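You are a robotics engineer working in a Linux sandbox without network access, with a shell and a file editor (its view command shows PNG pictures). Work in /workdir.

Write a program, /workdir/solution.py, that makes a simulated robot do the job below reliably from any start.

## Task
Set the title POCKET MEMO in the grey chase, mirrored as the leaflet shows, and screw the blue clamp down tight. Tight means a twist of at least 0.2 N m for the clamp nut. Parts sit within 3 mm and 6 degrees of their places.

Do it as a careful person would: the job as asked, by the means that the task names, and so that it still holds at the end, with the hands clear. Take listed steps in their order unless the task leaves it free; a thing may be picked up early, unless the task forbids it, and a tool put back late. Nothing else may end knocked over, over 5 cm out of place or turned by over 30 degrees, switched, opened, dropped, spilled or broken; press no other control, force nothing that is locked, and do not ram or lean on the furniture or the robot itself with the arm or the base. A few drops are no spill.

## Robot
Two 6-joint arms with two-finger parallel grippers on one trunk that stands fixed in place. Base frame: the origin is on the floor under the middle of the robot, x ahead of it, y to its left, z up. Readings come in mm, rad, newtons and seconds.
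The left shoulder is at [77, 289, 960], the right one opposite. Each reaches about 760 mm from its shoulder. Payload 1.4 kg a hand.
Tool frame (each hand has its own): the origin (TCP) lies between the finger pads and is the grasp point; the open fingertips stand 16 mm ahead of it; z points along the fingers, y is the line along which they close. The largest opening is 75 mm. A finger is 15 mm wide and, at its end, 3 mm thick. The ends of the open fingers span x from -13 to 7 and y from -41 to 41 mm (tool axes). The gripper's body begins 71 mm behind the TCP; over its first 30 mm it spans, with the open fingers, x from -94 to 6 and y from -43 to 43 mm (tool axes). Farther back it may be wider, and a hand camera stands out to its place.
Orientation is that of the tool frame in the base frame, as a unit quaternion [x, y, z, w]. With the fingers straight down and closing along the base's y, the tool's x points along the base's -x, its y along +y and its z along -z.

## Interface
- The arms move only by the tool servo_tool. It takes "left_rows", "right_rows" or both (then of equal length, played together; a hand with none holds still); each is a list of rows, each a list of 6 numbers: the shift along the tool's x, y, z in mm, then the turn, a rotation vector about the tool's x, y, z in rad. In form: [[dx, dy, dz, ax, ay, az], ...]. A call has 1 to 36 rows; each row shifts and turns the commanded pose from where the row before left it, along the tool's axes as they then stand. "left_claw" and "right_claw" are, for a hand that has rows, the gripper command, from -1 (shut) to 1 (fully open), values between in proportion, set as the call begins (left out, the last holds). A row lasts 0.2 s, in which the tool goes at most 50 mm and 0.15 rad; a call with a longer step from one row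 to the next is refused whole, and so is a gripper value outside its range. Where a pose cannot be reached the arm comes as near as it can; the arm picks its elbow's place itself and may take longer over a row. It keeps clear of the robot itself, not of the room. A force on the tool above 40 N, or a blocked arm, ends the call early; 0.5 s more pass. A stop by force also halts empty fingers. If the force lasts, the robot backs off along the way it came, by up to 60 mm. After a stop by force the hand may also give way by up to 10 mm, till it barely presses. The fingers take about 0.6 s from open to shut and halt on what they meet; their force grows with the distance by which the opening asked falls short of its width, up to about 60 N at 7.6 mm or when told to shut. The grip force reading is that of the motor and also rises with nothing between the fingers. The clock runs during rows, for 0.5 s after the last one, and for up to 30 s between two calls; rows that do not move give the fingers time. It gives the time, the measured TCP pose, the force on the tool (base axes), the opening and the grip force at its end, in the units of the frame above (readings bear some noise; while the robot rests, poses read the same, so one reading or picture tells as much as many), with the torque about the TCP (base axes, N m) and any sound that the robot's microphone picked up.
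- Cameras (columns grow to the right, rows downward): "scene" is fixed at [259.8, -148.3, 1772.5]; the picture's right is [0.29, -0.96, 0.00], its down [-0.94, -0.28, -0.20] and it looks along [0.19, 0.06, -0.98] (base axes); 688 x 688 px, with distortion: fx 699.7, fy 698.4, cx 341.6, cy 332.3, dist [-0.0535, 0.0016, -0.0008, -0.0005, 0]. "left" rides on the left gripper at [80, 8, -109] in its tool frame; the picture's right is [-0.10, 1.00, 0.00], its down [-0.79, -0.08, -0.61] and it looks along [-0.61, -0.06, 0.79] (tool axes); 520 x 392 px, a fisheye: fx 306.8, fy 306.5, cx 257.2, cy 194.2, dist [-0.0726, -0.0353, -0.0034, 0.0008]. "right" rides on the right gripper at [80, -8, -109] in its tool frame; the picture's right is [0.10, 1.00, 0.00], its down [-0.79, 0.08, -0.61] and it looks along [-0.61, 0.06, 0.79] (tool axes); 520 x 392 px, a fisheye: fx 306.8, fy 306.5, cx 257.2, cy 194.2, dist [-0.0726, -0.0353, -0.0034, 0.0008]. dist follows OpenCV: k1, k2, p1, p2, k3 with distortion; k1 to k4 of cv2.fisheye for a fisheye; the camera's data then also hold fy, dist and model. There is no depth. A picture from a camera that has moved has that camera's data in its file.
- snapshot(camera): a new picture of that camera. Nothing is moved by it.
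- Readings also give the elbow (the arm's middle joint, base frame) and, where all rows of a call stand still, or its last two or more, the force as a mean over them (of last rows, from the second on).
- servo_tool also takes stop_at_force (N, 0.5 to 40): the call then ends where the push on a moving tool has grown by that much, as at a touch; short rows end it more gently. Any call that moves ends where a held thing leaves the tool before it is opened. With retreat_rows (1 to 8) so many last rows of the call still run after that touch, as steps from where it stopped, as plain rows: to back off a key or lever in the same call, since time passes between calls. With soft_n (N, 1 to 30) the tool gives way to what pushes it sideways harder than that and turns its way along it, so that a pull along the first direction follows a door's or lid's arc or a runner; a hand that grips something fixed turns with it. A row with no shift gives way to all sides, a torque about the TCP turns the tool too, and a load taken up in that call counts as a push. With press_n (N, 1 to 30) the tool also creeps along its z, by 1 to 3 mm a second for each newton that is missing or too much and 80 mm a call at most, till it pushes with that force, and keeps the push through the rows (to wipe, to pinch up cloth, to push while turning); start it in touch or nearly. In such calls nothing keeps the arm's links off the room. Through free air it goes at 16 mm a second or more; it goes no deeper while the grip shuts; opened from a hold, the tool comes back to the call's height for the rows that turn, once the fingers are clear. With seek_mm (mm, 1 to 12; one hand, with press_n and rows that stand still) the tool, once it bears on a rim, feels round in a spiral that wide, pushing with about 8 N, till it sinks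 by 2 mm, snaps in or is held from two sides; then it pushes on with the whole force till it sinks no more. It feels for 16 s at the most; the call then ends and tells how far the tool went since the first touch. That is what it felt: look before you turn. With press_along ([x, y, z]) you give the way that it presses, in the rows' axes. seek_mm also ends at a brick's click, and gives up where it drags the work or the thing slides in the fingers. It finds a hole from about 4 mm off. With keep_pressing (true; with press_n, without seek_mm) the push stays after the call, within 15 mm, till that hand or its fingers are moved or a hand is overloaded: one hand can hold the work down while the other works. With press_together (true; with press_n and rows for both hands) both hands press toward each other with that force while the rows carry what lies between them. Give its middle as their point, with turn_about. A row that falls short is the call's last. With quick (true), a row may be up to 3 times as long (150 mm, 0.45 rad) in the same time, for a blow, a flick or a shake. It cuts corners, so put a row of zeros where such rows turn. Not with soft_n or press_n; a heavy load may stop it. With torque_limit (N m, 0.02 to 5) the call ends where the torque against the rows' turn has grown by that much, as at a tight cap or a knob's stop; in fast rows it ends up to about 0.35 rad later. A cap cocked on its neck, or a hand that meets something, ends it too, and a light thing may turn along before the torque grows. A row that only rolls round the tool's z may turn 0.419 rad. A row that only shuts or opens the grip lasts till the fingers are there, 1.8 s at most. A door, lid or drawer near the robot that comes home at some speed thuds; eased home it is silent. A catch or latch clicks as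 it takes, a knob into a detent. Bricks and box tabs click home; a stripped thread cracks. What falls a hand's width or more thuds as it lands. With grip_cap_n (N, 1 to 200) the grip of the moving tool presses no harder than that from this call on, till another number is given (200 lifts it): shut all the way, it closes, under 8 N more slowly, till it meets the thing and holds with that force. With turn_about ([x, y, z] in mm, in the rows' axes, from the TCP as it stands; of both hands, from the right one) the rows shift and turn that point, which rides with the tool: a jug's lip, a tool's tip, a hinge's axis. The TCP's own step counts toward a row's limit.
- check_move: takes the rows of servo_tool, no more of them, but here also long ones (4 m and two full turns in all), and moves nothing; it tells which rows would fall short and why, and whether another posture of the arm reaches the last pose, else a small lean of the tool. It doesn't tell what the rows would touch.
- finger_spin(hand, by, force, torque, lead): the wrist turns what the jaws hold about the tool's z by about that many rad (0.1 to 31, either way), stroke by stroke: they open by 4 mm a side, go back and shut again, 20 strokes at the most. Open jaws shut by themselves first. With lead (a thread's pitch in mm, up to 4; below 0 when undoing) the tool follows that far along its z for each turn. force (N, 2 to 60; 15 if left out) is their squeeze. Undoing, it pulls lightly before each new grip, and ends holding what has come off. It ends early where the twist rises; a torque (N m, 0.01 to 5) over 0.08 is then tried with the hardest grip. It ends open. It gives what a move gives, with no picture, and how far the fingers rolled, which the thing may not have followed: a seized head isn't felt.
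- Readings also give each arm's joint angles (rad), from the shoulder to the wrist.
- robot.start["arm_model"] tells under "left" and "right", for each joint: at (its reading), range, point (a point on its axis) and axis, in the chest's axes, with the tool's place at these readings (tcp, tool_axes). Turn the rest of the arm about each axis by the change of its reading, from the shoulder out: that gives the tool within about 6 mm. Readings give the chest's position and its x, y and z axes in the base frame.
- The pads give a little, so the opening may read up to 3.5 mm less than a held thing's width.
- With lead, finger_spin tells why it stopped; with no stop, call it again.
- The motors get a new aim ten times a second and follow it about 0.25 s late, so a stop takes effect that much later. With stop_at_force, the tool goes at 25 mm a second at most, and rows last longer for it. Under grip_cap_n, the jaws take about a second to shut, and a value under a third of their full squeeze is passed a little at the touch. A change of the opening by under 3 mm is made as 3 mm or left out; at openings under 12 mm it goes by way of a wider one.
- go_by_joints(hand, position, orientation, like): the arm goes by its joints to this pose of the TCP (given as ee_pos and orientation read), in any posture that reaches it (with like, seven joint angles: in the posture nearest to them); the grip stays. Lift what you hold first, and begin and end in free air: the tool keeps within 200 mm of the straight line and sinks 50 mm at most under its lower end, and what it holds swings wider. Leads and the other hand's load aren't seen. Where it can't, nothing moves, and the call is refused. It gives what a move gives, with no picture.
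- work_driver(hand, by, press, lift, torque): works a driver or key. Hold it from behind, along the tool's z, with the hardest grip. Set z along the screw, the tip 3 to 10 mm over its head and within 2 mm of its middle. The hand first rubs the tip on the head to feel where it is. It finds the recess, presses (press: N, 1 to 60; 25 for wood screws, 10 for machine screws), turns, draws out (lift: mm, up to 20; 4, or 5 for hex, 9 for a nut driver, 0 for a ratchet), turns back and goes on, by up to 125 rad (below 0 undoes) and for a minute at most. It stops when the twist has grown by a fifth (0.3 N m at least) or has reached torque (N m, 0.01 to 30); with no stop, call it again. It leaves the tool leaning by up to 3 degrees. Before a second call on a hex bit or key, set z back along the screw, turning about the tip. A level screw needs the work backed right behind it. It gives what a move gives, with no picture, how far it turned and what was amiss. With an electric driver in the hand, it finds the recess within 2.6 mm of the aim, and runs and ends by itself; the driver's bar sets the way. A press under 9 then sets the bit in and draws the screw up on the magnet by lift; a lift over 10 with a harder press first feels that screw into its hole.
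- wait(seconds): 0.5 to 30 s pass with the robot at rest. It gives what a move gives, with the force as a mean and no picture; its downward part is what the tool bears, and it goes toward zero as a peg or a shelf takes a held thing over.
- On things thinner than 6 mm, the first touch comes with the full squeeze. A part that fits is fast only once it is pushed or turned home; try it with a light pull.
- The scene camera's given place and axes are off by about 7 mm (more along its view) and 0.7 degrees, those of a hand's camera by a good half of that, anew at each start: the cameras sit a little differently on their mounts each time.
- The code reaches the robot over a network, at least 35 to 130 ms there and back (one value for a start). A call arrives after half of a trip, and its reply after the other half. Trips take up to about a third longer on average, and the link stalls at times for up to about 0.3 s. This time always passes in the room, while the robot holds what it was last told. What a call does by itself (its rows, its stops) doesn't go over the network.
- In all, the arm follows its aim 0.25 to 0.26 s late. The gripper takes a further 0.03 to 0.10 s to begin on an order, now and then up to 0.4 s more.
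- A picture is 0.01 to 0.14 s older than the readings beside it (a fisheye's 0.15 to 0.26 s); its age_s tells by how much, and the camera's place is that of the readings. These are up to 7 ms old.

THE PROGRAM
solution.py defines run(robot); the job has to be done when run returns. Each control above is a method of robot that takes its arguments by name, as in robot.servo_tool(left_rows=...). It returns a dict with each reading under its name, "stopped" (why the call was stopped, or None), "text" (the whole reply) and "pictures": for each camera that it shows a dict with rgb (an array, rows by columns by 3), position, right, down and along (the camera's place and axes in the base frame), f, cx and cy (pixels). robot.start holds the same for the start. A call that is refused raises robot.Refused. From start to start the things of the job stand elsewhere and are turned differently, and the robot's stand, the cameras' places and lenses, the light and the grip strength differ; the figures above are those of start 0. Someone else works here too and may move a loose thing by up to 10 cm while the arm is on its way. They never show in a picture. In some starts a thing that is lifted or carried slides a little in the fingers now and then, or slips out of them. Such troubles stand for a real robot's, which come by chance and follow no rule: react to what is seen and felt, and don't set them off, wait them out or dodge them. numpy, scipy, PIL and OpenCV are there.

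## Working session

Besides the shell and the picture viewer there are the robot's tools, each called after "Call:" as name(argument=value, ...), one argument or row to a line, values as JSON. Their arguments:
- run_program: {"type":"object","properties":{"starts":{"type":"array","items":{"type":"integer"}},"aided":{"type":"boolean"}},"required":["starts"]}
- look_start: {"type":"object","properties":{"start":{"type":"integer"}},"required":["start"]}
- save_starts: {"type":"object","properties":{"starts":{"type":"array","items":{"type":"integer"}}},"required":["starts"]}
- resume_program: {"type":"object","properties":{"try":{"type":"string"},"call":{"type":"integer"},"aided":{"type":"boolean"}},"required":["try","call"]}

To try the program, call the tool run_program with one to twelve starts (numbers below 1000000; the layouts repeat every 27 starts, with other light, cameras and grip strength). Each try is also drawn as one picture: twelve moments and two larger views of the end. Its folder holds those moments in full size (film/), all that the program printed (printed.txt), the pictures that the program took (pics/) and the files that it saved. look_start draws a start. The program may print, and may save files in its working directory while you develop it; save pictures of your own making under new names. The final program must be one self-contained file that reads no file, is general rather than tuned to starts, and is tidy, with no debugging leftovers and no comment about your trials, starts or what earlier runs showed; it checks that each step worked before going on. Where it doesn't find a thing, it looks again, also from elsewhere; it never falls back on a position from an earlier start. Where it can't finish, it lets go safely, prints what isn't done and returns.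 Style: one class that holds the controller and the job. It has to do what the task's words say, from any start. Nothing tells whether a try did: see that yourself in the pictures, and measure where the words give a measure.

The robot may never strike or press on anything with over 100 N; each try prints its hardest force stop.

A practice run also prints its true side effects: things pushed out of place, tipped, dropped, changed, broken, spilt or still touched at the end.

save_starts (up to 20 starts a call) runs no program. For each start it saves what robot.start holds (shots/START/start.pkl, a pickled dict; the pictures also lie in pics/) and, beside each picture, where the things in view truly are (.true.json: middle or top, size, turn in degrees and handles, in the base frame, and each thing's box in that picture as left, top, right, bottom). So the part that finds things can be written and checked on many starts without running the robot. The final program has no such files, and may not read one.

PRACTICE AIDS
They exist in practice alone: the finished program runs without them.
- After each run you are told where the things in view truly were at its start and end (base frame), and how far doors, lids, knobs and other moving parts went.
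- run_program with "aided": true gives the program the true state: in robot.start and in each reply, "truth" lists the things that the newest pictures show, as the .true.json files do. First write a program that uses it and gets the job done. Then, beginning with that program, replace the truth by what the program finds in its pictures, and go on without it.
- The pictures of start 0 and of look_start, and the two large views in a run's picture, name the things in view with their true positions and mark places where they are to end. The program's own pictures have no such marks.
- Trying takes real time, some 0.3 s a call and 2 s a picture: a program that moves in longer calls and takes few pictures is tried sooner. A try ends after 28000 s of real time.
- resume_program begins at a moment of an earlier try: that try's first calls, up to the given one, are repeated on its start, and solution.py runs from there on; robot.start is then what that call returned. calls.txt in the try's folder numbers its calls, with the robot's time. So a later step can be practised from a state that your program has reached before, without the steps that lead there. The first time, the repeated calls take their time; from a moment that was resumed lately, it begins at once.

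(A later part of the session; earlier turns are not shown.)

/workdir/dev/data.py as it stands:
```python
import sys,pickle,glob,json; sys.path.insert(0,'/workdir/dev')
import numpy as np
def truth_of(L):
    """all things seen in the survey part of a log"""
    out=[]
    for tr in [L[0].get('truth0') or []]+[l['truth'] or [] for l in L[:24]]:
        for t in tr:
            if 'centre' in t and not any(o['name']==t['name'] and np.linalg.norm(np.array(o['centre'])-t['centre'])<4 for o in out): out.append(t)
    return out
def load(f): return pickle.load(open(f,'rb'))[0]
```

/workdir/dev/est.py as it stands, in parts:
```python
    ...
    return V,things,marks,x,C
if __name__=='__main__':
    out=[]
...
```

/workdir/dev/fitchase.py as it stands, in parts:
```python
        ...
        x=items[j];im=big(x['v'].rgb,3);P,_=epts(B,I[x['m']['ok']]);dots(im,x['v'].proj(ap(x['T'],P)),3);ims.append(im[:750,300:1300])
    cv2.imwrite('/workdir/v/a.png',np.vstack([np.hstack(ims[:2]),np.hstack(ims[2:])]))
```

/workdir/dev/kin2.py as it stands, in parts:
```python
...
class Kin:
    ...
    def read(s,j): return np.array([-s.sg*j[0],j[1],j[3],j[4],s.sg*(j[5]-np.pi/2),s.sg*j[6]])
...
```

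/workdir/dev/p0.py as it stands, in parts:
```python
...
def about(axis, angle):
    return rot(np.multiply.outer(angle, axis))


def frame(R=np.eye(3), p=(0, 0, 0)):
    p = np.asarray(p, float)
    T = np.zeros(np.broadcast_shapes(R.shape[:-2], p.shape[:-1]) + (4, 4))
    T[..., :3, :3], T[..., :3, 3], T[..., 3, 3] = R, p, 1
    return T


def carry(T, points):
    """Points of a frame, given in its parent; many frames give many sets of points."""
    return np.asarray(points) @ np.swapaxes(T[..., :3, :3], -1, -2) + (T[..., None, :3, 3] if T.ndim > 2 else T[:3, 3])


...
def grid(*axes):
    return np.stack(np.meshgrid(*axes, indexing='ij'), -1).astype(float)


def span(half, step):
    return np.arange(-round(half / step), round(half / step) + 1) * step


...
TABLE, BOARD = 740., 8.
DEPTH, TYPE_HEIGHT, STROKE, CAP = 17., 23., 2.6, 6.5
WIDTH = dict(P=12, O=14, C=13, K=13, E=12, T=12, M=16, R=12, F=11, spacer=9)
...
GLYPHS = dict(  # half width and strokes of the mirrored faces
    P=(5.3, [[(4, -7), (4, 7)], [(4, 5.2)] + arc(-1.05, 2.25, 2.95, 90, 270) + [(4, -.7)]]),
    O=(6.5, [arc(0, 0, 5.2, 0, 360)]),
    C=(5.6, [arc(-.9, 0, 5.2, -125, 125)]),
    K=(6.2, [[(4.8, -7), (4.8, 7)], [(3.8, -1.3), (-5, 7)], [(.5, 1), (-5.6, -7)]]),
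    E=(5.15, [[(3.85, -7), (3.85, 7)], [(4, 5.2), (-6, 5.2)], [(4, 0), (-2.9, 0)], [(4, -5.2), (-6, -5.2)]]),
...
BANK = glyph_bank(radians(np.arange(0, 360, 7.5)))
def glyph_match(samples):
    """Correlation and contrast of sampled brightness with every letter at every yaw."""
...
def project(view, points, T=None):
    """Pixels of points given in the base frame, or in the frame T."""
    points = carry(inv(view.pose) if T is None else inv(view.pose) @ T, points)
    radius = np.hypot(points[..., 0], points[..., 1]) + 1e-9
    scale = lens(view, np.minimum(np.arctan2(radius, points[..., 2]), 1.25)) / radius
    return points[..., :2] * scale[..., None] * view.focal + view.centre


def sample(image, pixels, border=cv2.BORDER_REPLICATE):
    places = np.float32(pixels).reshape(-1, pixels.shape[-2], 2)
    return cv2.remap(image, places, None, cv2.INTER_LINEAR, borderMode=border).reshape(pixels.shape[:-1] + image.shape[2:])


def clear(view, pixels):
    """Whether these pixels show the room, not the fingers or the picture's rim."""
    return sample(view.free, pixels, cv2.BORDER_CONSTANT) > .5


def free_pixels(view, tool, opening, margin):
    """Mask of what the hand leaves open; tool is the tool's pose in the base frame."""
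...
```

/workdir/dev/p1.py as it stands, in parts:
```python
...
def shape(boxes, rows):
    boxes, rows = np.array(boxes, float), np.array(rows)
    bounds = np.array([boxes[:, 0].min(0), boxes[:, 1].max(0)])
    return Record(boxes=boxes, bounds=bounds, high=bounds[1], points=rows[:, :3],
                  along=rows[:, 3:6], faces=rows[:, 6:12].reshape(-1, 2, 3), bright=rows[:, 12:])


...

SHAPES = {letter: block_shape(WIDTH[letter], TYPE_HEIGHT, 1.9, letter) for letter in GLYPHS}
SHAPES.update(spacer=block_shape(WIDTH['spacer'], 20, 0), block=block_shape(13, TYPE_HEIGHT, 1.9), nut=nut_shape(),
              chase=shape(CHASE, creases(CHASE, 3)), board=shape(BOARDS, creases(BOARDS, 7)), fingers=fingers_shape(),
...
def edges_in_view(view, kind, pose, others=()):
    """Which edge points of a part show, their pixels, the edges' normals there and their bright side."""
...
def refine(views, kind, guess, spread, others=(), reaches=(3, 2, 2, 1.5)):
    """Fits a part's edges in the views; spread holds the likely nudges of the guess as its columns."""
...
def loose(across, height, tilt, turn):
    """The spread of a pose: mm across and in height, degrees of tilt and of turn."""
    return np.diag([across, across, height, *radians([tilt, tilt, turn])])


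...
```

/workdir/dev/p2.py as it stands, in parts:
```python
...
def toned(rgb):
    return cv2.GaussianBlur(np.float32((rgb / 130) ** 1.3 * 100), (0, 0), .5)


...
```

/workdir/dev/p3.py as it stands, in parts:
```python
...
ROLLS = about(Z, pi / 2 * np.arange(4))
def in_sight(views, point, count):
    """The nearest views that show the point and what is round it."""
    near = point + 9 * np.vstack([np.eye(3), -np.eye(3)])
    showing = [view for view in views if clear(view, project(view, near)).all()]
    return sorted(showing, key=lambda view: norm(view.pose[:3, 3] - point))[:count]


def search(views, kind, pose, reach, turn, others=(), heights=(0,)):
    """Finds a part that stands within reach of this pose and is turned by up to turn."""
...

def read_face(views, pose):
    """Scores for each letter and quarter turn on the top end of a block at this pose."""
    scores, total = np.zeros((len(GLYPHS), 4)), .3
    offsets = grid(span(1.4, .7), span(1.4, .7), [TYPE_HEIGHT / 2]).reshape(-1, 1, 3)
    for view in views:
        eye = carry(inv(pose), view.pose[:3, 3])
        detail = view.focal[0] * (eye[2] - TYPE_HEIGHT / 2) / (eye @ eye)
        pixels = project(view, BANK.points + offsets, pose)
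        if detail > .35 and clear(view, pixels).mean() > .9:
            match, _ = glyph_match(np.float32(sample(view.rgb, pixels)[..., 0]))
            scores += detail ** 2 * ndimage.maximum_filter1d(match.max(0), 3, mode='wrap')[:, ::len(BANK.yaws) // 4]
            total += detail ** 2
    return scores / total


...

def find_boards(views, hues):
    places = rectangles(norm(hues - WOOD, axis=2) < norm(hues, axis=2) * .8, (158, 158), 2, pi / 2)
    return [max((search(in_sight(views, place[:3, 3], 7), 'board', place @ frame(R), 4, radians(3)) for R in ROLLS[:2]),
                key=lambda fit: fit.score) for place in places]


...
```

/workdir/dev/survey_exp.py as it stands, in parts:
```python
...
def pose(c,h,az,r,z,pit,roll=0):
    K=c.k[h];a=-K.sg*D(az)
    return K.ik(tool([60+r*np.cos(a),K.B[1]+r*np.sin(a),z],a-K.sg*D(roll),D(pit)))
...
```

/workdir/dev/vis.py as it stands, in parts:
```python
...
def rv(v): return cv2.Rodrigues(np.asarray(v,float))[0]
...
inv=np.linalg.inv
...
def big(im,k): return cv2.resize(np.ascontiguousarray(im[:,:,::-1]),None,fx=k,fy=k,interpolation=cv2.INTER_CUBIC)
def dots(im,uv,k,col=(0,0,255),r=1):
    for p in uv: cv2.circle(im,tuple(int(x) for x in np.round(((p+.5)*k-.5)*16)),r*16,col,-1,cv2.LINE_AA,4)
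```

```bash
cd /workdir/dev; sed -n 300,541p p5.py
```

```text
        return fit

    # ------------------------------------------------------------ taking and putting

    def take(self, grip, thing):
        """Comes down on a part, correcting by sight, and shuts the fingers on it."""
        arm, planned = grip.arm, thing.pose
        self.travel(arm, shifted(grip.tool, HOVER * Z), grip.opening)
        height = HOVER
        for _ in range(6):
            view = self.look(arm)
            self.track(view, thing, 9 if height else 4)
            change = between(planned, thing.pose) * (1, 1, 1, 0, 0, 1)
            goal = nudged(planned, change) @ inv(planned) @ grip.tool
            miss = between(view.tool, shifted(goal, height * Z))
            if not height and norm(miss[:3]) < 1.6 and abs(miss[5]) < .05:
                break
            require(height or miss[2] > -5, f'the fingers stand on something at the {thing.kind}')
            height = 0 if norm(miss[:2]) < 3.5 and abs(miss[5]) < .1 else height
            self.glide(arm, shifted(goal, height * Z))
        require(not height and norm(miss[:3]) < 3.5, f"the hand doesn't get to the {thing.kind}")
        arm.carried = inv(view.tool) @ goal @ grip.carried
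        arm.carried[1, 3] = grip.carried[1, 3]
        arm.carried[:3, :3], arm.width = grip.carried[:3, :3], grip.width
        self.set_fingers(arm, 0)
        require(abs(arm.opening - grip.width + 1.5) < 3, f'the fingers have missed the {thing.kind}')
        arm.held = thing

    def pick(self, grip, thing):
        self.take(grip, thing)
        self.lift(grip.arm, HOVER)
        self.check_grip(self.look(grip.arm))

    def release(self, arm, gap=11):
        """Opens the fingers a little and draws the hand up."""
        arm.held.pose, arm.held = self.tool(arm) @ arm.carried, None
        self.set_fingers(arm, arm.width + gap)
        self.lift(arm, HOVER)

    def put(self, arm, tool):
        """Sets what the arm holds down on the table."""
        thing = arm.held
        self.travel(arm, shifted(tool, HOVER * Z))
        self.check_grip(self.look(arm))
        self.glide(arm, shifted(tool, (TABLE - 1 - extent(thing.kind, tool @ arm.carried)[0]) * Z), free=False)
        self.release(arm)
        thing.pose = levelled(thing.pose)
        self.track(self.look(arm), thing, 9, radians(20))

    def spots(self, thing, heights, keep_out=False):
        near = SHOULDER[self.setter.hand][:2] + (280, -100 * SIDE[self.setter.hand])
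        return free_spots(thing.kind, self.ground, heights, covered([self.chase], 12) | keep_out, near, 40)

    def stage(self, thing, keep_out=False):
        """Brings a part nearer to standing upright, in the open, and turned as the setter needs it."""
        heights, best = self.heights(thing), None
        spots = self.spots(thing, heights, keep_out)
        for grip in sorted((grip for arm in self.arms for grip in grips(arm, thing, heights)), key=lambda grip: grip.cost):
            if best and grip.cost > best.total - 1.5:
                break
            place = set_down(grip, thing, spots, heights, self.setter)
            if place and (not best or grip.cost + place.cost < best.total):
                best = Record(grip=grip, place=place, total=grip.cost + place.cost)
        require(best, f'no hand gets at the {thing.kind}')
        self.pick(best.grip, thing)
        best.grip.carried = best.grip.arm.carried
        self.put(best.grip.arm, (set_down(best.grip, thing, spots, heights, self.setter) or best.place).tool)

    # ------------------------------------------------------------ the chase

    def site_chase(self):
        """Brings the chase to where one arm reaches all of it well."""
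        for _ in range(12):
            self.setter = min(self.arms, key=lambda arm: awkwardness(arm, self.chase.pose))
            if awkwardness(self.setter, self.chase.pose) < 2.5 + self.surveys / 2:
                return
            heights, best = self.heights(self.chase), None
            holds = [grip for arm in self.arms for grip in grips(arm, self.chase, heights)]
            pieces = [thing for thing in self.things if thing is not self.chase and thing.seat is None]
            for site in sorted(sites(self.arms, self.ground, pieces), key=lambda site: site.cost):
                if best and site.cost > best.total - 3:
                    break
                for grip in holds:
                    way = haul(grip, self.chase, site, heights)
                    if way and (not best or site.cost + grip.cost + way.cost < best.total):
                        best = Record(site=site, grip=grip, way=way, total=site.cost + grip.cost + way.cost)
            require(best, "the chase can't be brought within reach")
            self.setter = min(self.arms, key=lambda arm: awkwardness(arm, best.site.pose))
            if best.site.blockers:
                self.stage(best.site.blockers[0], footprint(best.site.pose, CHASE[0], 22))
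            else:
                self.carry_chase(best.grip, best.way)
        require(False, "the chase doesn't come to its place")

    def carry_chase(self, grip, way):
        arm = grip.arm
        self.take(grip, self.chase)
        self.weigh(arm, CHASE_WEIGHT)
        for _ in range(3):
            self.glide(arm, shifted(way.tools[0], way.lift * Z), 6)
            sag = self.sag(arm, arm.q)
            arm.load += (way.tools[0, 2, 3] + way.lift - self.tool(arm)[2, 3]) / (sag ** 2 @ STIFFNESS)
            require(7 < arm.load < 22, "the chase doesn't come up")
            if self.tool(arm)[2, 3] > way.tools[0, 2, 3] + way.lift - 4:
                break
        path = solve(arm, shifted(way.tools, way.lift * Z))
        self.play([(arm, self.commands(arm, paced(arm.hand, np.vstack([arm.q - arm.play, path[1:]]), 18)))])
        self.glide(arm, way.tools[-1], 5)
        self.weigh(arm, 0)
        self.release(arm, 10)
        self.track(self.look(arm), self.chase, 14, radians(7))

    # ------------------------------------------------------------ setting

    def fetch(self, kind):
        """Gets a part of this kind into the setter's hand, held for setting."""
        for _ in range(6):
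            fitting = [thing for thing in self.things if thing.kind == kind and thing.seat is None]
            if not fitting and kind in GLYPHS:
                unread = [thing for thing in self.things if thing.kind == 'block']
                require(unread, f'no {kind} is in sight')
                self.identify(unread[0])
                continue
            require(fitting, f'no {kind} is in sight')
            options = [(thing, *setting_grips(self.setter, thing, thing.pose[None], self.heights(thing))) for thing in fitting]
            thing, (tool,), (cost,) = min(options, key=lambda option: option[2][0])
            if cost > 2.2:
                self.stage(thing)
                continue
            width, carried = np.ptp(handle(kind)[:, 1]), inv(setting_grip(kind))
            thing.pose = tool @ carried
            self.pick(Record(arm=self.setter, tool=tool, opening=width + 16, width=width, carried=carried), thing)
            return thing
        require(False, f"the {kind} doesn't come to hand")

    def peek(self, point, yaw):
        """A near view of a point, looking along yaw as nearly as an arm can."""
        turn, pitch, height = grid(span(1.6, .2), radians(np.arange(0, 41, 10)), [35, 50]).reshape(-1, 3).T
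        R = tool_axes(yaw + turn, pitch)
        tools = frame(R, point + R @ (-15, 0, 0) + height[:, None] * Z)
        rooms = room(self.heights(), shifted(tools, -8 * Z), hand_points(75, 75))
        costs = [unease(leeway(solve(arm, tools)), rooms) + 2 * turn ** 2 + 3 * (pitch - .4) ** 2 + height / 50 for arm in self.arms]
        arm, best = np.unravel_index(np.argmin(costs), np.shape(costs))
        require(np.isfinite(costs[arm][best]), 'a place is out of sight')
        self.travel(self.arms[arm], tools[best], 75)
        return self.look(self.arms[arm])

    def identify(self, thing):
        """Reads the letter on a block that doesn't stand upright."""
        others = around(self.things, thing.pose)
        for end in (-1, 1):
            view = self.peek(thing.pose[:3, 3], heading(end * thing.pose[:3, 2]))
            named = name_block([view], self.track(view, thing), others)
            if named.kind != 'block':
                thing.kind, thing.pose = named.kind, named.pose
                return
        self.stage(thing)

    def line_up(self, arm, seat, height, tolerance):
        """Holds the part this high above a pose in the chase, within the tolerance along and across it."""
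        thing = arm.held
        for _ in range(7):
            view = self.look(arm)
            self.check_grip(view)
            self.track(view, self.chase, 5, radians(2))
            goal, foot = shifted(self.chase.pose @ seat, height * Z), HOLE if thing.kind == 'clamp' else -Z * SHAPES[thing.kind].high
            miss = (carry(goal, foot) - carry(thing.pose, foot)) @ goal[:3, :3]
            turn = between(thing.pose, goal)[5] * (thing.kind != 'nut')
            if norm(miss[:2]) > 4 or abs(miss[2]) > 3:
                self.glide(arm, goal @ inv(arm.carried))
            elif (abs(miss[:2]) > tolerance).any() or abs(turn) > .02:
                self.trim(arm, carry(thing.pose, foot), goal[:3, :2] @ (miss[:2] * (abs(miss[:2]) > np.divide(tolerance, 2))), turn)
            else:
                break
        return extent(thing.kind, thing.pose)[0] - self.chase.pose[2, 3]

    def sink(self, arm, depth, pace=5):
        """Lowers the hand, and tells how far it fell short."""
        level = self.tool(arm)[2, 3] - depth
        self.lift(arm, -depth, pace=pace, free=False)
        return self.tool(arm)[2, 3] - level

    def set_block(self, kind, seat):
        """Lowers a block into its slot a little short of its place, and slides it home."""
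        arm, thing, short = self.setter, self.fetch(kind), shifted(seat, -4 * X)
        self.travel(arm, shifted(self.chase.pose @ short, 32 * Z) @ inv(arm.carried))
        height = self.line_up(arm, short, 32, (1.5, 1.2))
        self.sink(arm, height - RAIL - 3)
        for _ in range(4):
            if self.sink(arm, self.line_up(arm, short, RAIL + 3, (1.8, .5)) + .5) < 6:
                break
            self.lift(arm, 3 + RAIL - (self.tool(arm) @ arm.carried)[2, 3] + (self.chase.pose @ seat)[2, 3])
        else:
            require(False, f"the {kind} doesn't go into its slot")
        self.glide(arm, shifted(self.tool(arm), self.chase.pose[:3, :3] @ (self.lack(arm, seat) + 2.5, 0, 0)), 2.5, free=False)
        self.release(arm, 8)
        self.confirm(arm, thing, seat)

    def lack(self, arm, seat):
        return (inv(self.chase.pose @ seat) @ self.tool(arm) @ arm.carried)[0, 3] * -1

    def confirm(self, arm, thing, seat):
        """Sees that a part stands in its seat, and notes how."""
        view = self.look(arm)
        self.track(view, self.chase, 5, radians(2))
        thing.seat, thing.pose = seat, self.chase.pose @ seat
        try:
            self.track(view, thing, 4, radians(5))
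        except RuntimeError:
            thing.seat = None
            raise
        thing.seat = inv(self.chase.pose) @ thing.pose

    def recover(self):
        """Lets go of what the hands hold and draws them up."""
        for arm in self.arms:
            if arm.held:
                arm.load = 0
                self.release(arm)
            elif self.tool(arm)[2, 3] < TABLE + 70:
                self.set_fingers(arm, arm.opening + 8)
                self.lift(arm, HOVER)

    def work(self):
        todo, lost = list(seats())[:12], True
        for _ in range(20):
            try:
                if lost:
                    self.recover()
                    self.survey()
                self.site_chase()
                while todo:
                    self.set_block(*todo[0])
                    todo.pop(0)
                break
            except RuntimeError as trouble:
                print('Trying again:', trouble)
        self.park(self.arms)


def run(robot):
    Typesetter(robot).work()
```

```bash
cd /workdir; ls runs/011_start108 runs/011_start108/pics | head -30; cat dev/off.py dev/vis.py | head -120
```

```text
runs/011_start108:
calls.txt
dev.txt
film
film.png
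log.pkl
pics
printed.txt
solution.py

runs/011_start108/pics:
000_left.json
000_left.png
000_right.json
000_right.png
000_scene.json
000_scene.png
005_left.json
005_left.png
006_right.json
006_right.png
010_left.json
010_left.png
011_right.json
011_right.png
016_left.json
016_left.png
017_right.json
017_right.png
022_left.json
from data import *
import time,os
for _p in ('p0','p1','p2','p3','p4'):
    if os.path.exists(f'/workdir/dev/{_p}.py'): exec(compile(open(f'/workdir/dev/{_p}.py').read(),_p,'exec'))
np.set_printoptions(precision=2,suppress=True,linewidth=200)
LOGS=sorted(glob.glob('/workdir/runs/009*/log.pkl')+glob.glob('/workdir/runs/010*/log.pkl'))
def views_of(L):
    V=[];arms={h:Record(hand=h,errors=np.zeros(13),learnt=np.zeros(13),doubt=ERRORS) for h in SIDE}
    for l in L:
        p=l['pic'];h=l['cam']
        v=Record(rgb=p['rgb'],dist=p['dist'],focal=np.array([p['f'],p['fy']]),centre=np.array([p['cx'],p['cy']]),arm=arms[h],field=None,slack=np.zeros(6),tone=toned(p['rgb']),free=np.ones(p['rgb'].shape[:2],np.float32),tag=l['tag'],truth=l['truth'])
        v.read=frame(Rotation.from_matrix(np.array([p['right'],p['down'],p['along']]).T).as_matrix(),p['position'])
        v.tool=frame(Rotation.from_quat(l['last'][h+'_orientation']).as_matrix(),l['last'][h+'_ee_pos']);V.append(v)
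    for h,a in arms.items():
        vs=[v for v in V if v.arm is a];Ts=np.array([inv(v.tool)@v.read for v in vs]);M=nudged(Ts[0],np.median(between(Ts[0],Ts),0))
        a.mount=fit_mount(vs[:12],M);q=None;play=np.zeros(6)
        for v in vs:
            v.q=inverse(h,v.read@inv(M))
            if q is not None: play=np.clip(play+v.q-q,-PLAY,PLAY)
            q=v.q;v.q=q-play;aim(v);v.free=free_pixels(v,v.pose@inv(a.mount),75,3)
    return V
def kind_of(t):
    n=t['name']
    return n[7].upper() if n.startswith('letter') else {'type spacer':'spacer','type chase':'chase','line clamp':'clamp','clamp nut':'nut'}.get(n)
import numpy as np, cv2
from scipy.spatial.transform import Rotation as Rot
from scipy.ndimage import map_coordinates
def rv(v): return cv2.Rodrigues(np.asarray(v,float))[0]
def logr(R): return Rot.from_matrix(R).as_rotvec()
def T_(R=None,p=(0,0,0)):
    T=np.eye(4); 
    if R is not None: T[:3,:3]=R
    T[:3,3]=p; return T
def ap(T,P): return np.asarray(P)@T[:3,:3].T+T[:3,3]
inv=np.linalg.inv
class View:
    def __init__(s,pic):
        s.rgb=pic['rgb']; s.f=np.array([pic['f'],pic['fy']]); s.c=np.array([pic['cx'],pic['cy']]); s.k=np.array(pic['dist']); s.fish=pic['model']=='fisheye'
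        R=Rot.from_matrix(np.array([pic['right'],pic['down'],pic['along']]).T).as_matrix()
        s.T=T_(R,pic['position']); s.h,s.w=s.rgb.shape[:2]
        s.img=cv2.GaussianBlur((s.rgb.astype(np.float32)/130)**1.4/1.4,(0,0),.5)
    def proj(s,P):
        x,y,z=P[...,0],P[...,1],P[...,2]
        if s.fish:
            r=np.hypot(x,y)+1e-9; t=np.minimum(np.arctan2(r,z),1.3); t2=t*t; k=s.k
            d=t*(1+t2*(k[0]+t2*(k[1]+t2*(k[2]+t2*k[3]))))/r
            return np.stack([x*d,y*d],-1)*s.f+s.c
        x=x/z;y=y/z;r2=x*x+y*y;k=s.k;g=1+r2*(k[0]+r2*(k[1]+r2*k[4]))
        return np.stack([x*g+2*k[2]*x*y+k[3]*(r2+2*x*x),y*g+k[2]*(r2+2*y*y)+2*k[3]*x*y],-1)*s.f+s.c
    def rays(s,uv):
        m=(np.asarray(uv,float)-s.c)/s.f; r=np.linalg.norm(m,axis=-1,keepdims=True)+1e-9
        t=np.linspace(0,1.3,400);k=s.k;t2=t*t
        td=t*(1+t2*(k[0]+t2*(k[1]+t2*(k[2]+t2*k[3]))))
        th=np.interp(r,td,t)
        return np.concatenate([m/r*np.sin(th),np.cos(th)],-1)
    def sample(s,img,uv):
        sh=uv.shape[:-1]; m=uv.reshape(-1,sh[-1],2).astype(np.float32)
        o=cv2.remap(img,m,None,cv2.INTER_LINEAR,borderMode=cv2.BORDER_REPLICATE)
        return o.reshape(sh+img.shape[2:])
def inside(B,P): return ((P[:,None]>B[:,0])&(P[:,None]<B[:,1])).all(2).any(1)
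def edges(B,step,idx=None):
    """points on creases of union of boxes: returns idx (box,axis,s1,s2,t)"""
    I=[]
    for b,(lo,hi) in enumerate(B):
        for a in range(3):
            n=max(1,int(round((hi[a]-lo[a])/step)))
            for s1 in (0,1):
                for s2 in (0,1):
                    for t in (np.arange(n)+.5)/n:
                        w=np.zeros(3);w[a]=t;w[(a+1)%3]=s1;w[(a+2)%3]=s2
                        I.append((b,a,*w))
    I=np.array(I);P,D=epts(B,I)
    e=np.eye(3);a=I[:,1].astype(int);u=e[(a+1)%3]*.05;v=e[(a+2)%3]*.05
    n=sum(inside(B,P+i*u+j*v).astype(int) for i in(-1,1) for j in (-1,1))
    return I[(n==1)|(n==3)],n[(n==1)|(n==3)]
def epts(B,I):
    b=I[:,0].astype(int);return B[b,0]+(B[b,1]-B[b,0])*I[:,2:],np.eye(3)[I[:,1].astype(int)]
def hidden(B,eye,P,m=.15):
    d=(P-eye)[:,None]; d=np.where(abs(d)<1e-9,1e-9,d)
    t0=(B[:,0]+m-eye)/d;t1=(B[:,1]-m-eye)/d
    a=np.minimum(t0,t1).max(2);b=np.maximum(t0,t1).min(2)
    return ((a<b)&(a<1)&(b>0)).any(1)
def search(v,uv,nrm,rng,ds=.5):
    s=np.arange(-rng-1,rng+1+ds/2,ds);tan=nrm[:,::-1]*[1,-1]
    pr=sum(v.sample(v.img,uv[:,None]+nrm[:,None]*s[:,None]+tan[:,None]*t) for t in(-1.5,0,1.5))/3
    g=np.linalg.norm(pr[:,2:]-pr[:,:-2],axis=2)/(2*ds);s=s[1:-1]
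    pk=(g[:,1:-1]>=g[:,:-2])&(g[:,1:-1]>=g[:,2:])
    sc=np.where(pk,np.sqrt(g[:,1:-1])*np.exp(-.5*(s[1:-1]/(.7*rng))**2),0)
    j=sc.argmax(1)+1;i=np.arange(len(j));a,b,c=g[i,j-1],g[i,j],g[i,j+1]
    off=s[j]+ds*np.clip(.5*(a-c)/np.minimum(a-2*b+c,-1e-9),-1,1)
    return off,np.where(sc.max(1)>0,b,0)
def normals(v,Pc,Dc):
    uv=v.proj(Pc);t=v.proj(Pc+.1*Dc)-uv;L=np.linalg.norm(t,axis=1,keepdims=True)+1e-9;t/=L
    return uv,t[:,::-1]*[-1,1],L[:,0]*10
def inimg(v,uv,m=4): return (uv[:,0]>m)&(uv[:,1]>m)&(uv[:,0]<v.w-m)&(uv[:,1]<v.h-m)&(np.linalg.norm(uv-v.c,axis=1)<280)
def big(im,k): return cv2.resize(np.ascontiguousarray(im[:,:,::-1]),None,fx=k,fy=k,interpolation=cv2.INTER_CUBIC)
def dots(im,uv,k,col=(0,0,255),r=1):
    for p in uv: cv2.circle(im,tuple(int(x) for x in np.round(((p+.5)*k-.5)*16)),r*16,col,-1,cv2.LINE_AA,4)
```

View /workdir/runs/011_start108/film.png

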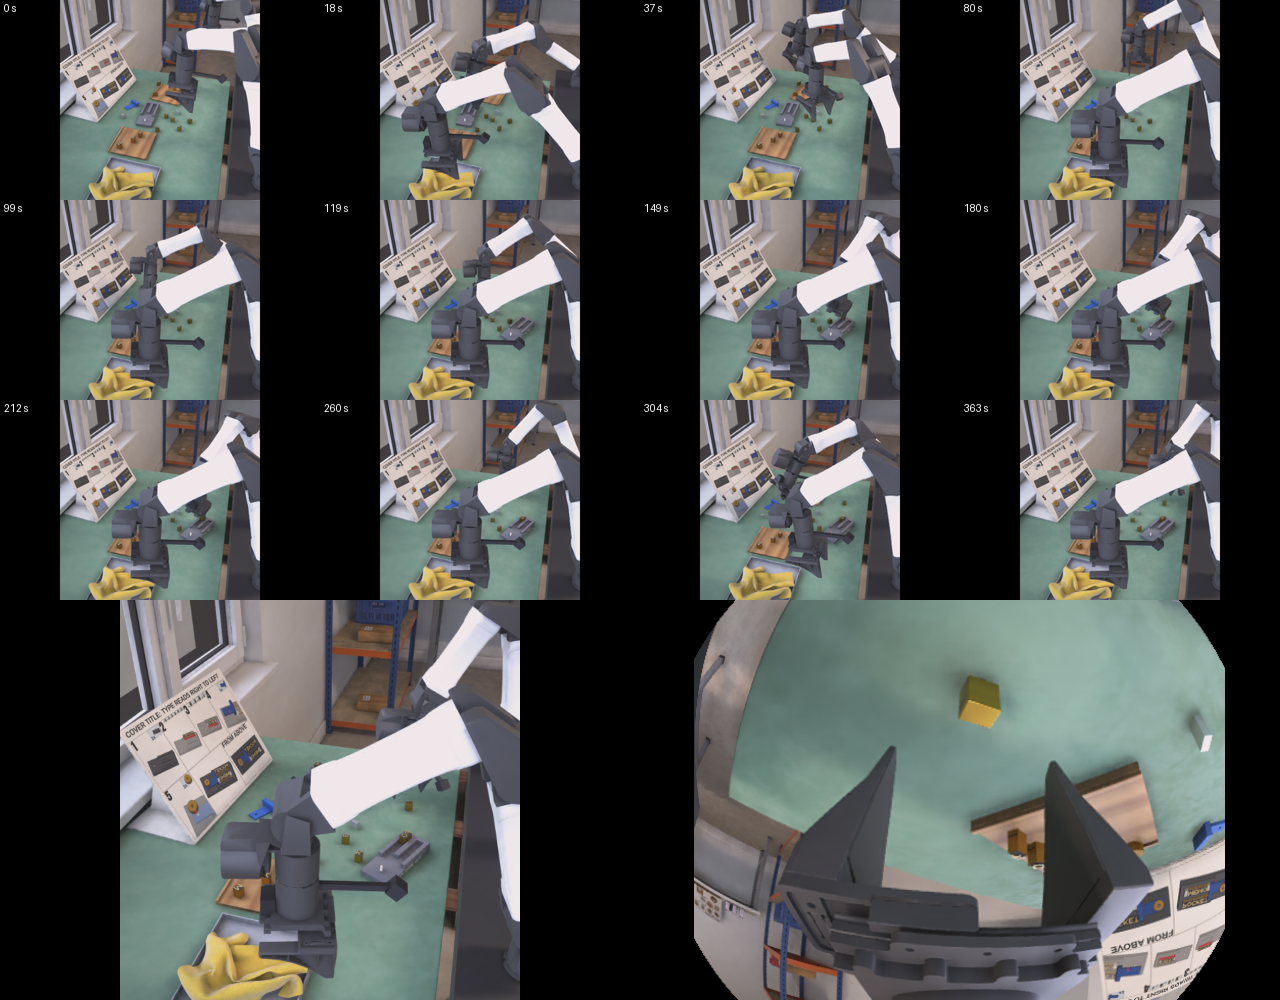

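```bash
cd /workdir/dev; cat > rv.py <<'EOF'
"""offline access to a dev run: R=Run('011_start108'); R.view(n) ; python rv.py run n n n [-z zoom] [-f]"""
import sys,glob,pickle,os,re
for _p in ('p0','p1','p2','p3','p4','p5'):
    exec(compile(open(f'/workdir/dev/{_p}.py').read(),_p,'exec'))
from vis import big,dots
np.set_printoptions(precision=2,suppress=True,linewidth=200)
class Run:
    def __init__(s,name):
        s.dir=glob.glob('/workdir/runs/'+name+'*')[-1] if not name.startswith('/') else name
        s.log=pickle.load(open(s.dir+'/log.pkl','rb'))
        s.files=sorted([f for f in glob.glob(s.dir+'/pics/*.png') if not os.path.basename(f).startswith('000_')],key=lambda f:int(os.path.basename(f).split('_')[0]))
        s.views={l[1]:l for l in s.log if l[0]=='view'}
        s.fits={}
        for l in s.log:
            if l[0]=='fit': s.fits.setdefault(l[1],[]).append(l[2])
        s.surveys=[l for l in s.log if l[0]=='survey']
    def dress(s,v,n):
        v.rgb=np.ascontiguousarray(cv2.imread(s.files[n-1])[:,:,::-1]);v.tone=toned(v.rgb);v.field=None;v.n=n
        v.free=np.ones(v.rgb.shape[:2],np.float32);v.tool=v.pose@inv(v.arm.mount);v.free=free_pixels(v,v.tool,v.arm.opening,3);return v
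    def view(s,n):
        v=s.dress(Record(**vars(s.views[n][2])),n);v.things=s.views[n][3];v.truth=s.views[n][4];return v
    def survey(s,i=0):
        l=s.surveys[i];n=len(l[2]);V=[s.dress(v,l[1]-n+1+k) for k,v in enumerate(l[2])]
        for v in V:
            v.arm=[a for a in l[5] if a.hand==v.arm.hand][0];v.truth=s.views[v.n][4]
        return V,l[3],Record(**{k:np.float32(x) if x.dtype==np.float16 else x for k,x in vars(l[4]).items()}),l[5]
def crop(v,fits,k=3,size=130,centre=None,show=True,label=''):
    im=big(v.rgb,k)
    for f,col in zip(fits,[(0,0,255),(0,255,0),(255,0,0),(255,255,0)]*4):
        if show: dots(im,edges_in_view(v,f.kind,f.pose)[1],k,col)
    if size:
        c=project(v,(fits[0].pose[:3,3] if centre is None else centre)[None])[0] if fits or centre is not None else np.array([260,170])
        x,y=np.clip(c-size/2,0,(520-size,392-size)).astype(int)*k
        im=im[y:y+size*k,x:x+size*k].copy()
    cv2.putText(im,label,(3,14),0,.5,(255,255,255),1,cv2.LINE_AA);return im
def sheet(ims,cols,name):
    ims=ims+[0*ims[0]]*(-len(ims)%cols)
    cv2.imwrite('/workdir/v/'+name+'.png',np.vstack([np.hstack(ims[i:i+cols]) for i in range(0,len(ims),cols)]))
if __name__=='__main__':
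    import argparse
    a=argparse.ArgumentParser();a.add_argument('run');a.add_argument('n',nargs='+',type=int);a.add_argument('-k',type=int,default=3);a.add_argument('-s',type=int,default=110);a.add_argument('-c',type=int,default=4);a.add_argument('-p',action='store_true');a=a.parse_args()
    R=Run(a.run);ims=[]
    for n in a.n:
        v=R.view(n);F=sorted(R.fits.get(n,[]),key=lambda f:f.kind=='chase');ims.append(crop(v,F,a.k,a.s,show=not a.p,label='%d %s'%(n,' '.join('%s %.2f'%(f.kind,f.score) for f in F))))
    sheet(ims,min(a.c,len(ims)),'r')
EOF
python3 rv.py 011 57 58 59 62 63 64 65 66 -p -s 100
```

```text
(no output)
```

View /workdir/v/r.png

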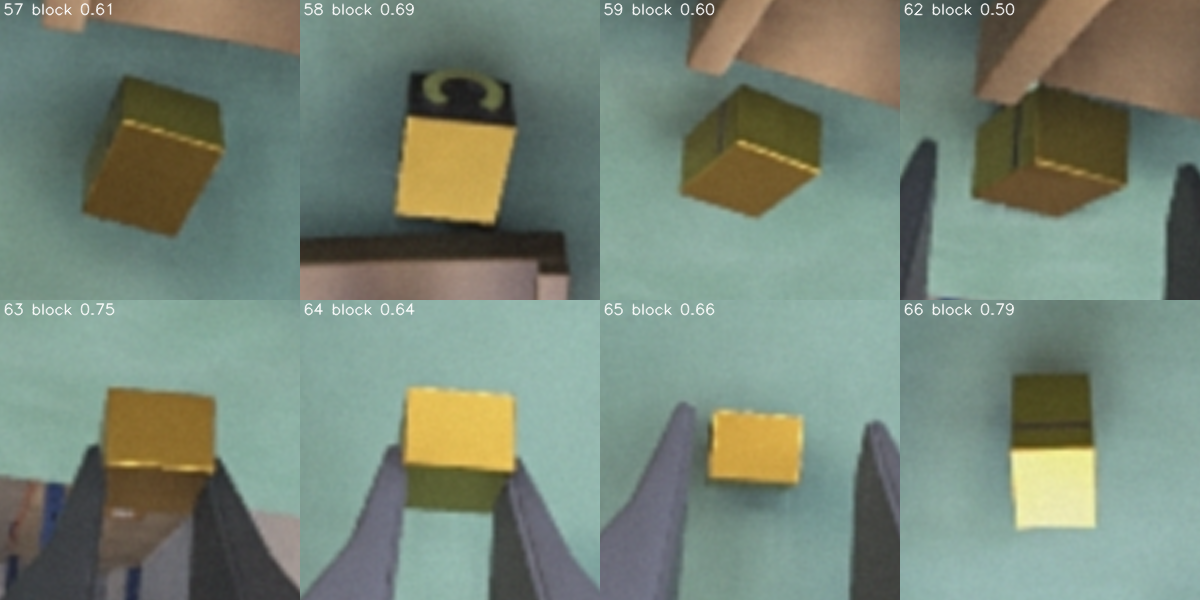

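```bash
cd /workdir/dev; cat > a.py <<'EOF'
from rv import *
R=Run('011')
def rf(views,pose,zs=(0,)):
    out=[]
    offsets = grid(span(1.4, .7), span(1.4, .7), TYPE_HEIGHT / 2+np.array(zs)).reshape(-1, 1, 3)
    for view in views:
        eye = carry(inv(pose), view.pose[:3, 3])
        detail = view.focal[0] * (eye[2] - TYPE_HEIGHT / 2) / (eye @ eye)
        pixels = project(view, BANK.points + offsets, pose)
        if detail>.2 and clear(view, pixels).mean() > .9:
            s=np.float32(sample(view.rgb, pixels)[..., 0]);m,sp=glyph_match(s)
            mean=(s@BANK.weights.reshape(-1,s.shape[-1]).T).reshape(m.shape)
            m=m*(np.minimum(np.arange(48)%12,12-np.arange(48)%12)<=1)
            i=np.unravel_index(m.argmax(),m.shape)
            out.append('d%.2f %s%d m%.2f c%.2f mean%d off%s'%(detail,list(GLYPHS)[i[1]],i[2],m[i],sp[i]/mean[i],mean[i],offsets[i[0],0]))
    return out
for n in (57,58,65,66,91,29,30,40,41):
    v=R.view(n);f=R.fits[n][0]
    for e in (np.eye(4),frame(about(X,pi),(0,0,-1.9)),frame(about(X,pi))): print(n,f.kind,rf([v],f.pose@e))
V,things,g,arms=R.survey(0)
for t in things:
    if t.kind in GLYPHS: print(t.kind,[o[:22] for o in rf(in_sight(V,t.pose[:3,3],5),t.pose)])
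EOF
python3 a.py
```

```text
57 block ['d1.06 M47 m0.26 c0.13 mean75 off[ 0.   1.4 11.5]']
57 block []
57 block []
58 block []
58 block ['d1.09 C0 m0.72 c0.38 mean61 off[ 0.7  0.  11.5]']
58 block ['d1.10 C0 m0.51 c0.44 mean55 off[ 1.4  0.  11.5]']
65 block ['d1.54 R36 m0.60 c0.21 mean187 off[ 0.  -1.4 11.5]']
65 block []
65 block []
66 block ['d1.38 R11 m0.64 c0.19 mean209 off[ 0.  -1.4 11.5]']
66 block []
66 block []
91 block ['d1.34 R11 m0.64 c0.16 mean178 off[-1.4  1.4 11.5]']
91 block []
91 block []
29 P ['d1.40 P0 m0.95 c0.42 mean135 off[ 0.   0.  11.5]']
29 P []
29 P []
30 P ['d1.61 P0 m0.92 c0.43 mean101 off[ 0.   0.  11.5]']
30 P []
30 P []
40 O ['d1.41 O0 m0.96 c0.46 mean141 off[ 0.   0.  11.5]']
40 O []
40 O []
41 O ['d1.61 O1 m0.88 c0.34 mean86 off[ 0.   0.  11.5]']
41 O []
41 O []
M ['d1.31 M0 m0.95 c0.42 m', 'd0.93 M0 m0.91 c0.36 m', 'd0.71 M0 m0.95 c0.36 m', 'd0.65 M0 m0.76 c0.27 m', 'd0.57 M0 m0.89 c0.27 m']
R ['d1.25 R0 m0.94 c0.39 m', 'd0.97 R0 m0.83 c0.33 m', 'd0.73 R0 m0.77 c0.30 m', 'd0.53 R0 m0.75 c0.25 m', 'd0.54 F1 m0.69 c0.22 m']
E ['d1.12 E0 m0.88 c0.34 m', 'd1.08 E0 m0.79 c0.25 m', 'd0.82 E0 m0.84 c0.27 m', 'd0.67 E0 m0.91 c0.28 m', 'd0.55 E0 m0.78 c0.19 m']
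E ['d1.22 E0 m0.96 c0.37 m', 'd1.01 E0 m0.95 c0.28 m', 'd0.87 E0 m0.96 c0.26 m', 'd0.96 E0 m0.95 c0.31 m', 'd0.76 E0 m0.92 c0.29 m']
P ['d1.13 P0 m0.98 c0.39 m', 'd0.90 P0 m0.93 c0.29 m', 'd0.90 P0 m0.97 c0.40 m', 'd0.62 P0 m0.94 c0.25 m', 'd0.46 P0 m0.90 c0.27 m']
T ['d1.30 T0 m0.97 c0.46 m', 'd1.00 T0 m0.97 c0.47 m', 'd1.00 T0 m0.99 c0.47 m', 'd0.98 T0 m0.97 c0.42 m', 'd0.82 T0 m0.97 c0.43 m']
K ['d1.14 K0 m0.96 c0.36 m', 'd1.11 K0 m0.96 c0.41 m', 'd0.93 K0 m0.94 c0.38 m', 'd0.93 K0 m0.97 c0.34 m']
O ['d1.14 O0 m0.97 c0.42 m', 'd0.88 O0 m0.95 c0.30 m', 'd0.84 O37 m0.93 c0.33 ', 'd0.78 O23 m0.93 c0.26 ', 'd0.49 O13 m0.88 c0.27 ']
M ['d1.14 M0 m0.97 c0.47 m', 'd0.88 M0 m0.96 c0.42 m', 'd0.69 M0 m0.95 c0.39 m', 'd0.20 T37 m0.60 c0.10 ', 'd0.22 M47 m0.68 c0.12 ']
```

```bash
cd /workdir/dev; python3 - <<'EOF'
import re
s=open('p3.py').read()
a=s.index('def read_face'); b=s.index('def find_boards')
s=s[:a]+'''def facing(view, pose, point, normal):
    """How many pixels fall on a mm of a face, across the way that it is foreshortened."""
    eye = carry(inv(pose), view.pose[:3, 3]) - point
    return view.focal[0] * (eye @ normal) / (eye @ eye)


def read_face(views, pose):
    """Scores for each letter and quarter turn on the top end of a block at this pose, and how well that end shows."""
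    scores, total = np.zeros((len(GLYPHS), 4)), 0
    offsets = grid(span(1.4, .7), span(1.4, .7), [TYPE_HEIGHT / 2]).reshape(-1, 1, 3)
    for view in views:
        detail, pixels = facing(view, pose, Z * TYPE_HEIGHT / 2, Z), project(view, BANK.points + offsets, pose)
        if detail > .35 and clear(view, pixels).mean() > .9:
            samples = np.float32(sample(view.rgb, pixels)[..., 0])
            middle = samples[:, norm(BANK.points, axis=1) < 5.2]
            match = glyph_match(samples)[0].max(0) * min(np.median(middle.std(1) / middle.mean(1)) / .13, 1)
            scores += detail ** 2 * ndimage.maximum_filter1d(match, 3, mode='wrap')[:, ::len(BANK.yaws) // 4]
            total += detail ** 2
    return scores / (total + .15), total


def name_block(views, fit, others=()):
    """Tells a block's letter from its ends and fits it again as that letter; an end that is plain is its foot."""
    ends = [fit.pose, fit.pose @ frame(about(X, pi), -RELIEF * Z)]
    scores, shown = map(np.array, zip(*[read_face(views, end) for end in ends]))
    end, letter, roll = np.unravel_index(scores.argmax(), scores.shape)
    if scores.max() < .52:
        return Record(**{**vars(fit), 'kind': 'block', 'pose': ends[(shown * (.3 - scores.max((1, 2)))).argmin()]})
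    letter = list(GLYPHS)[letter]
    fits = [refine(views, letter, ends[end] @ frame(ROLLS[roll]), loose(2, 2, .7, 4), others)
            for roll in ((0, 1) if letter == 'O' else (roll,))]
    return max(fits, key=lambda fit: fit.score)


def nick_depth(view, pose, side):
    """How much darker than beside it the line is where this side of a block may have its nick."""
    points = grid(span(4, 1), [side * DEPTH / 2], NICK + span(3.5, .5))[:, 0]
    profile = np.log(sample(view.rgb, project(view, points, pose))[..., 0].mean(0) + 10)
    return (np.minimum(profile[:-8], profile[8:]) - profile[4:-4]).max()


'''+s[b:]
open('p3.py','w').write(s)
s=open('p0.py').read()
s=s.replace("DEPTH, TYPE_HEIGHT, STROKE, CAP = 17., 23., 2.6, 6.5","DEPTH, TYPE_HEIGHT, RELIEF, STROKE, CAP = 17., 23., 1.9, 2.6, 6.5\nNICK = -6.    # the height of the groove in the side that a letter's foot points to, from its middle")
open('p0.py','w').write(s)
s=open('p1.py').read()
s=s.replace("TYPE_HEIGHT, 1.9,","TYPE_HEIGHT, RELIEF,").replace("TYPE_HEIGHT, 1.9)","TYPE_HEIGHT, RELIEF)")
open('p1.py','w').write(s)
EOF
cat > a.py <<'EOF'
from rv import *
R=Run('011')
for n in (57,58,65,66,91):
    v=R.view(n);f=R.fits[n][0];g=name_block([v],f);print(n,g.kind,g.score,g.pose[:3,2],f.pose[:3,2],[read_face([v],e)[0].max().round(2) for e in (f.pose,f.pose @ frame(about(X, pi), -RELIEF * Z))])
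V,things,g,arms=R.survey(0)
rows=[]
for t in things:
    if t.kind in GLYPHS:
        for v in in_sight(V,t.pose[:3,3],8):
            f=search([v],t.kind,t.pose,3,0)
            for side in(-1,1):
                d=facing(v,f.pose,(0,side*8.5,-6),Y*side)
                if d>.3: rows.append((side,d,nick_depth(v,f.pose,side),f.score))
print(np.array(sorted(rows)).T.round(2))
EOF
python3 a.py
```

```text
57 block 0.6107066833796756 [-0.3  -0.95  0.  ] [ 0.3   0.95 -0.  ] [np.float64(0.15), np.float64(0.0)]
58 C 0.6209396089789907 [-0.29 -0.96 -0.  ] [0.29 0.96 0.  ] [np.float64(0.0), np.float64(0.65)]
65 block 0.6588520256583684 [ 0.  0. -1.] [-0. -0.  1.] [np.float64(0.1), np.float64(0.0)]
66 block 0.7885358008954373 [-0.  0. -1.] [ 0. -0.  1.] [np.float64(0.09), np.float64(0.0)]
91 block 0.7291274298885018 [-0. -0. -1.] [0. 0. 1.] [np.float64(0.19), np.float64(0.0)]
[[-1.   -1.   -1.   -1.   -1.   -1.   -1.   -1.   -1.   -1.   -1.   -1.   -1.   -1.   -1.   -1.   -1.   -1.   -1.    1.    1.    1.    1.    1.    1.    1.    1.    1.    1.    1.    1.    1.
   1.    1.    1.    1.    1.    1.    1.    1.    1.    1.    1.    1.    1.  ]
 [ 0.37  0.4   0.41  0.42  0.46  0.47  0.52  0.52  0.53  0.53  0.54  0.57  0.59  0.61  0.61  0.64  0.66  0.71  0.72  0.3   0.31  0.31  0.32  0.32  0.34  0.38  0.41  0.42  0.45  0.46  0.46  0.49
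   0.51  0.51  0.54  0.54  0.54  0.55  0.57  0.61  0.62  0.64  0.64  0.66  0.87]
 [ 0.03  0.05  0.03  0.05  0.02  0.05  0.06  0.05  0.04  0.   -0.04  0.04  0.05 -0.13  0.02  0.08  0.08  0.1   0.09  0.01  0.02  0.02  0.01  0.03  0.    0.    0.01  0.03  0.01 -0.02 -0.03  0.01
   0.    0.04  0.   -0.03 -0.03  0.01 -0.02 -0.02  0.01 -0.02 -0.04  0.01 -0.04]
 [ 0.69  0.56  0.65  0.66  0.58  0.67  0.61  0.7   0.63  0.58  0.67  0.64  0.66  0.59  0.59  0.6   0.61  0.67  0.64  0.61  0.66  0.63  0.64  0.61  0.65  0.63  0.7   0.62  0.63  0.46  0.63  0.69
   0.61  0.6   0.62  0.67  0.7   0.7   0.64  0.65  0.57  0.62  0.66  0.64  0.69]]
```

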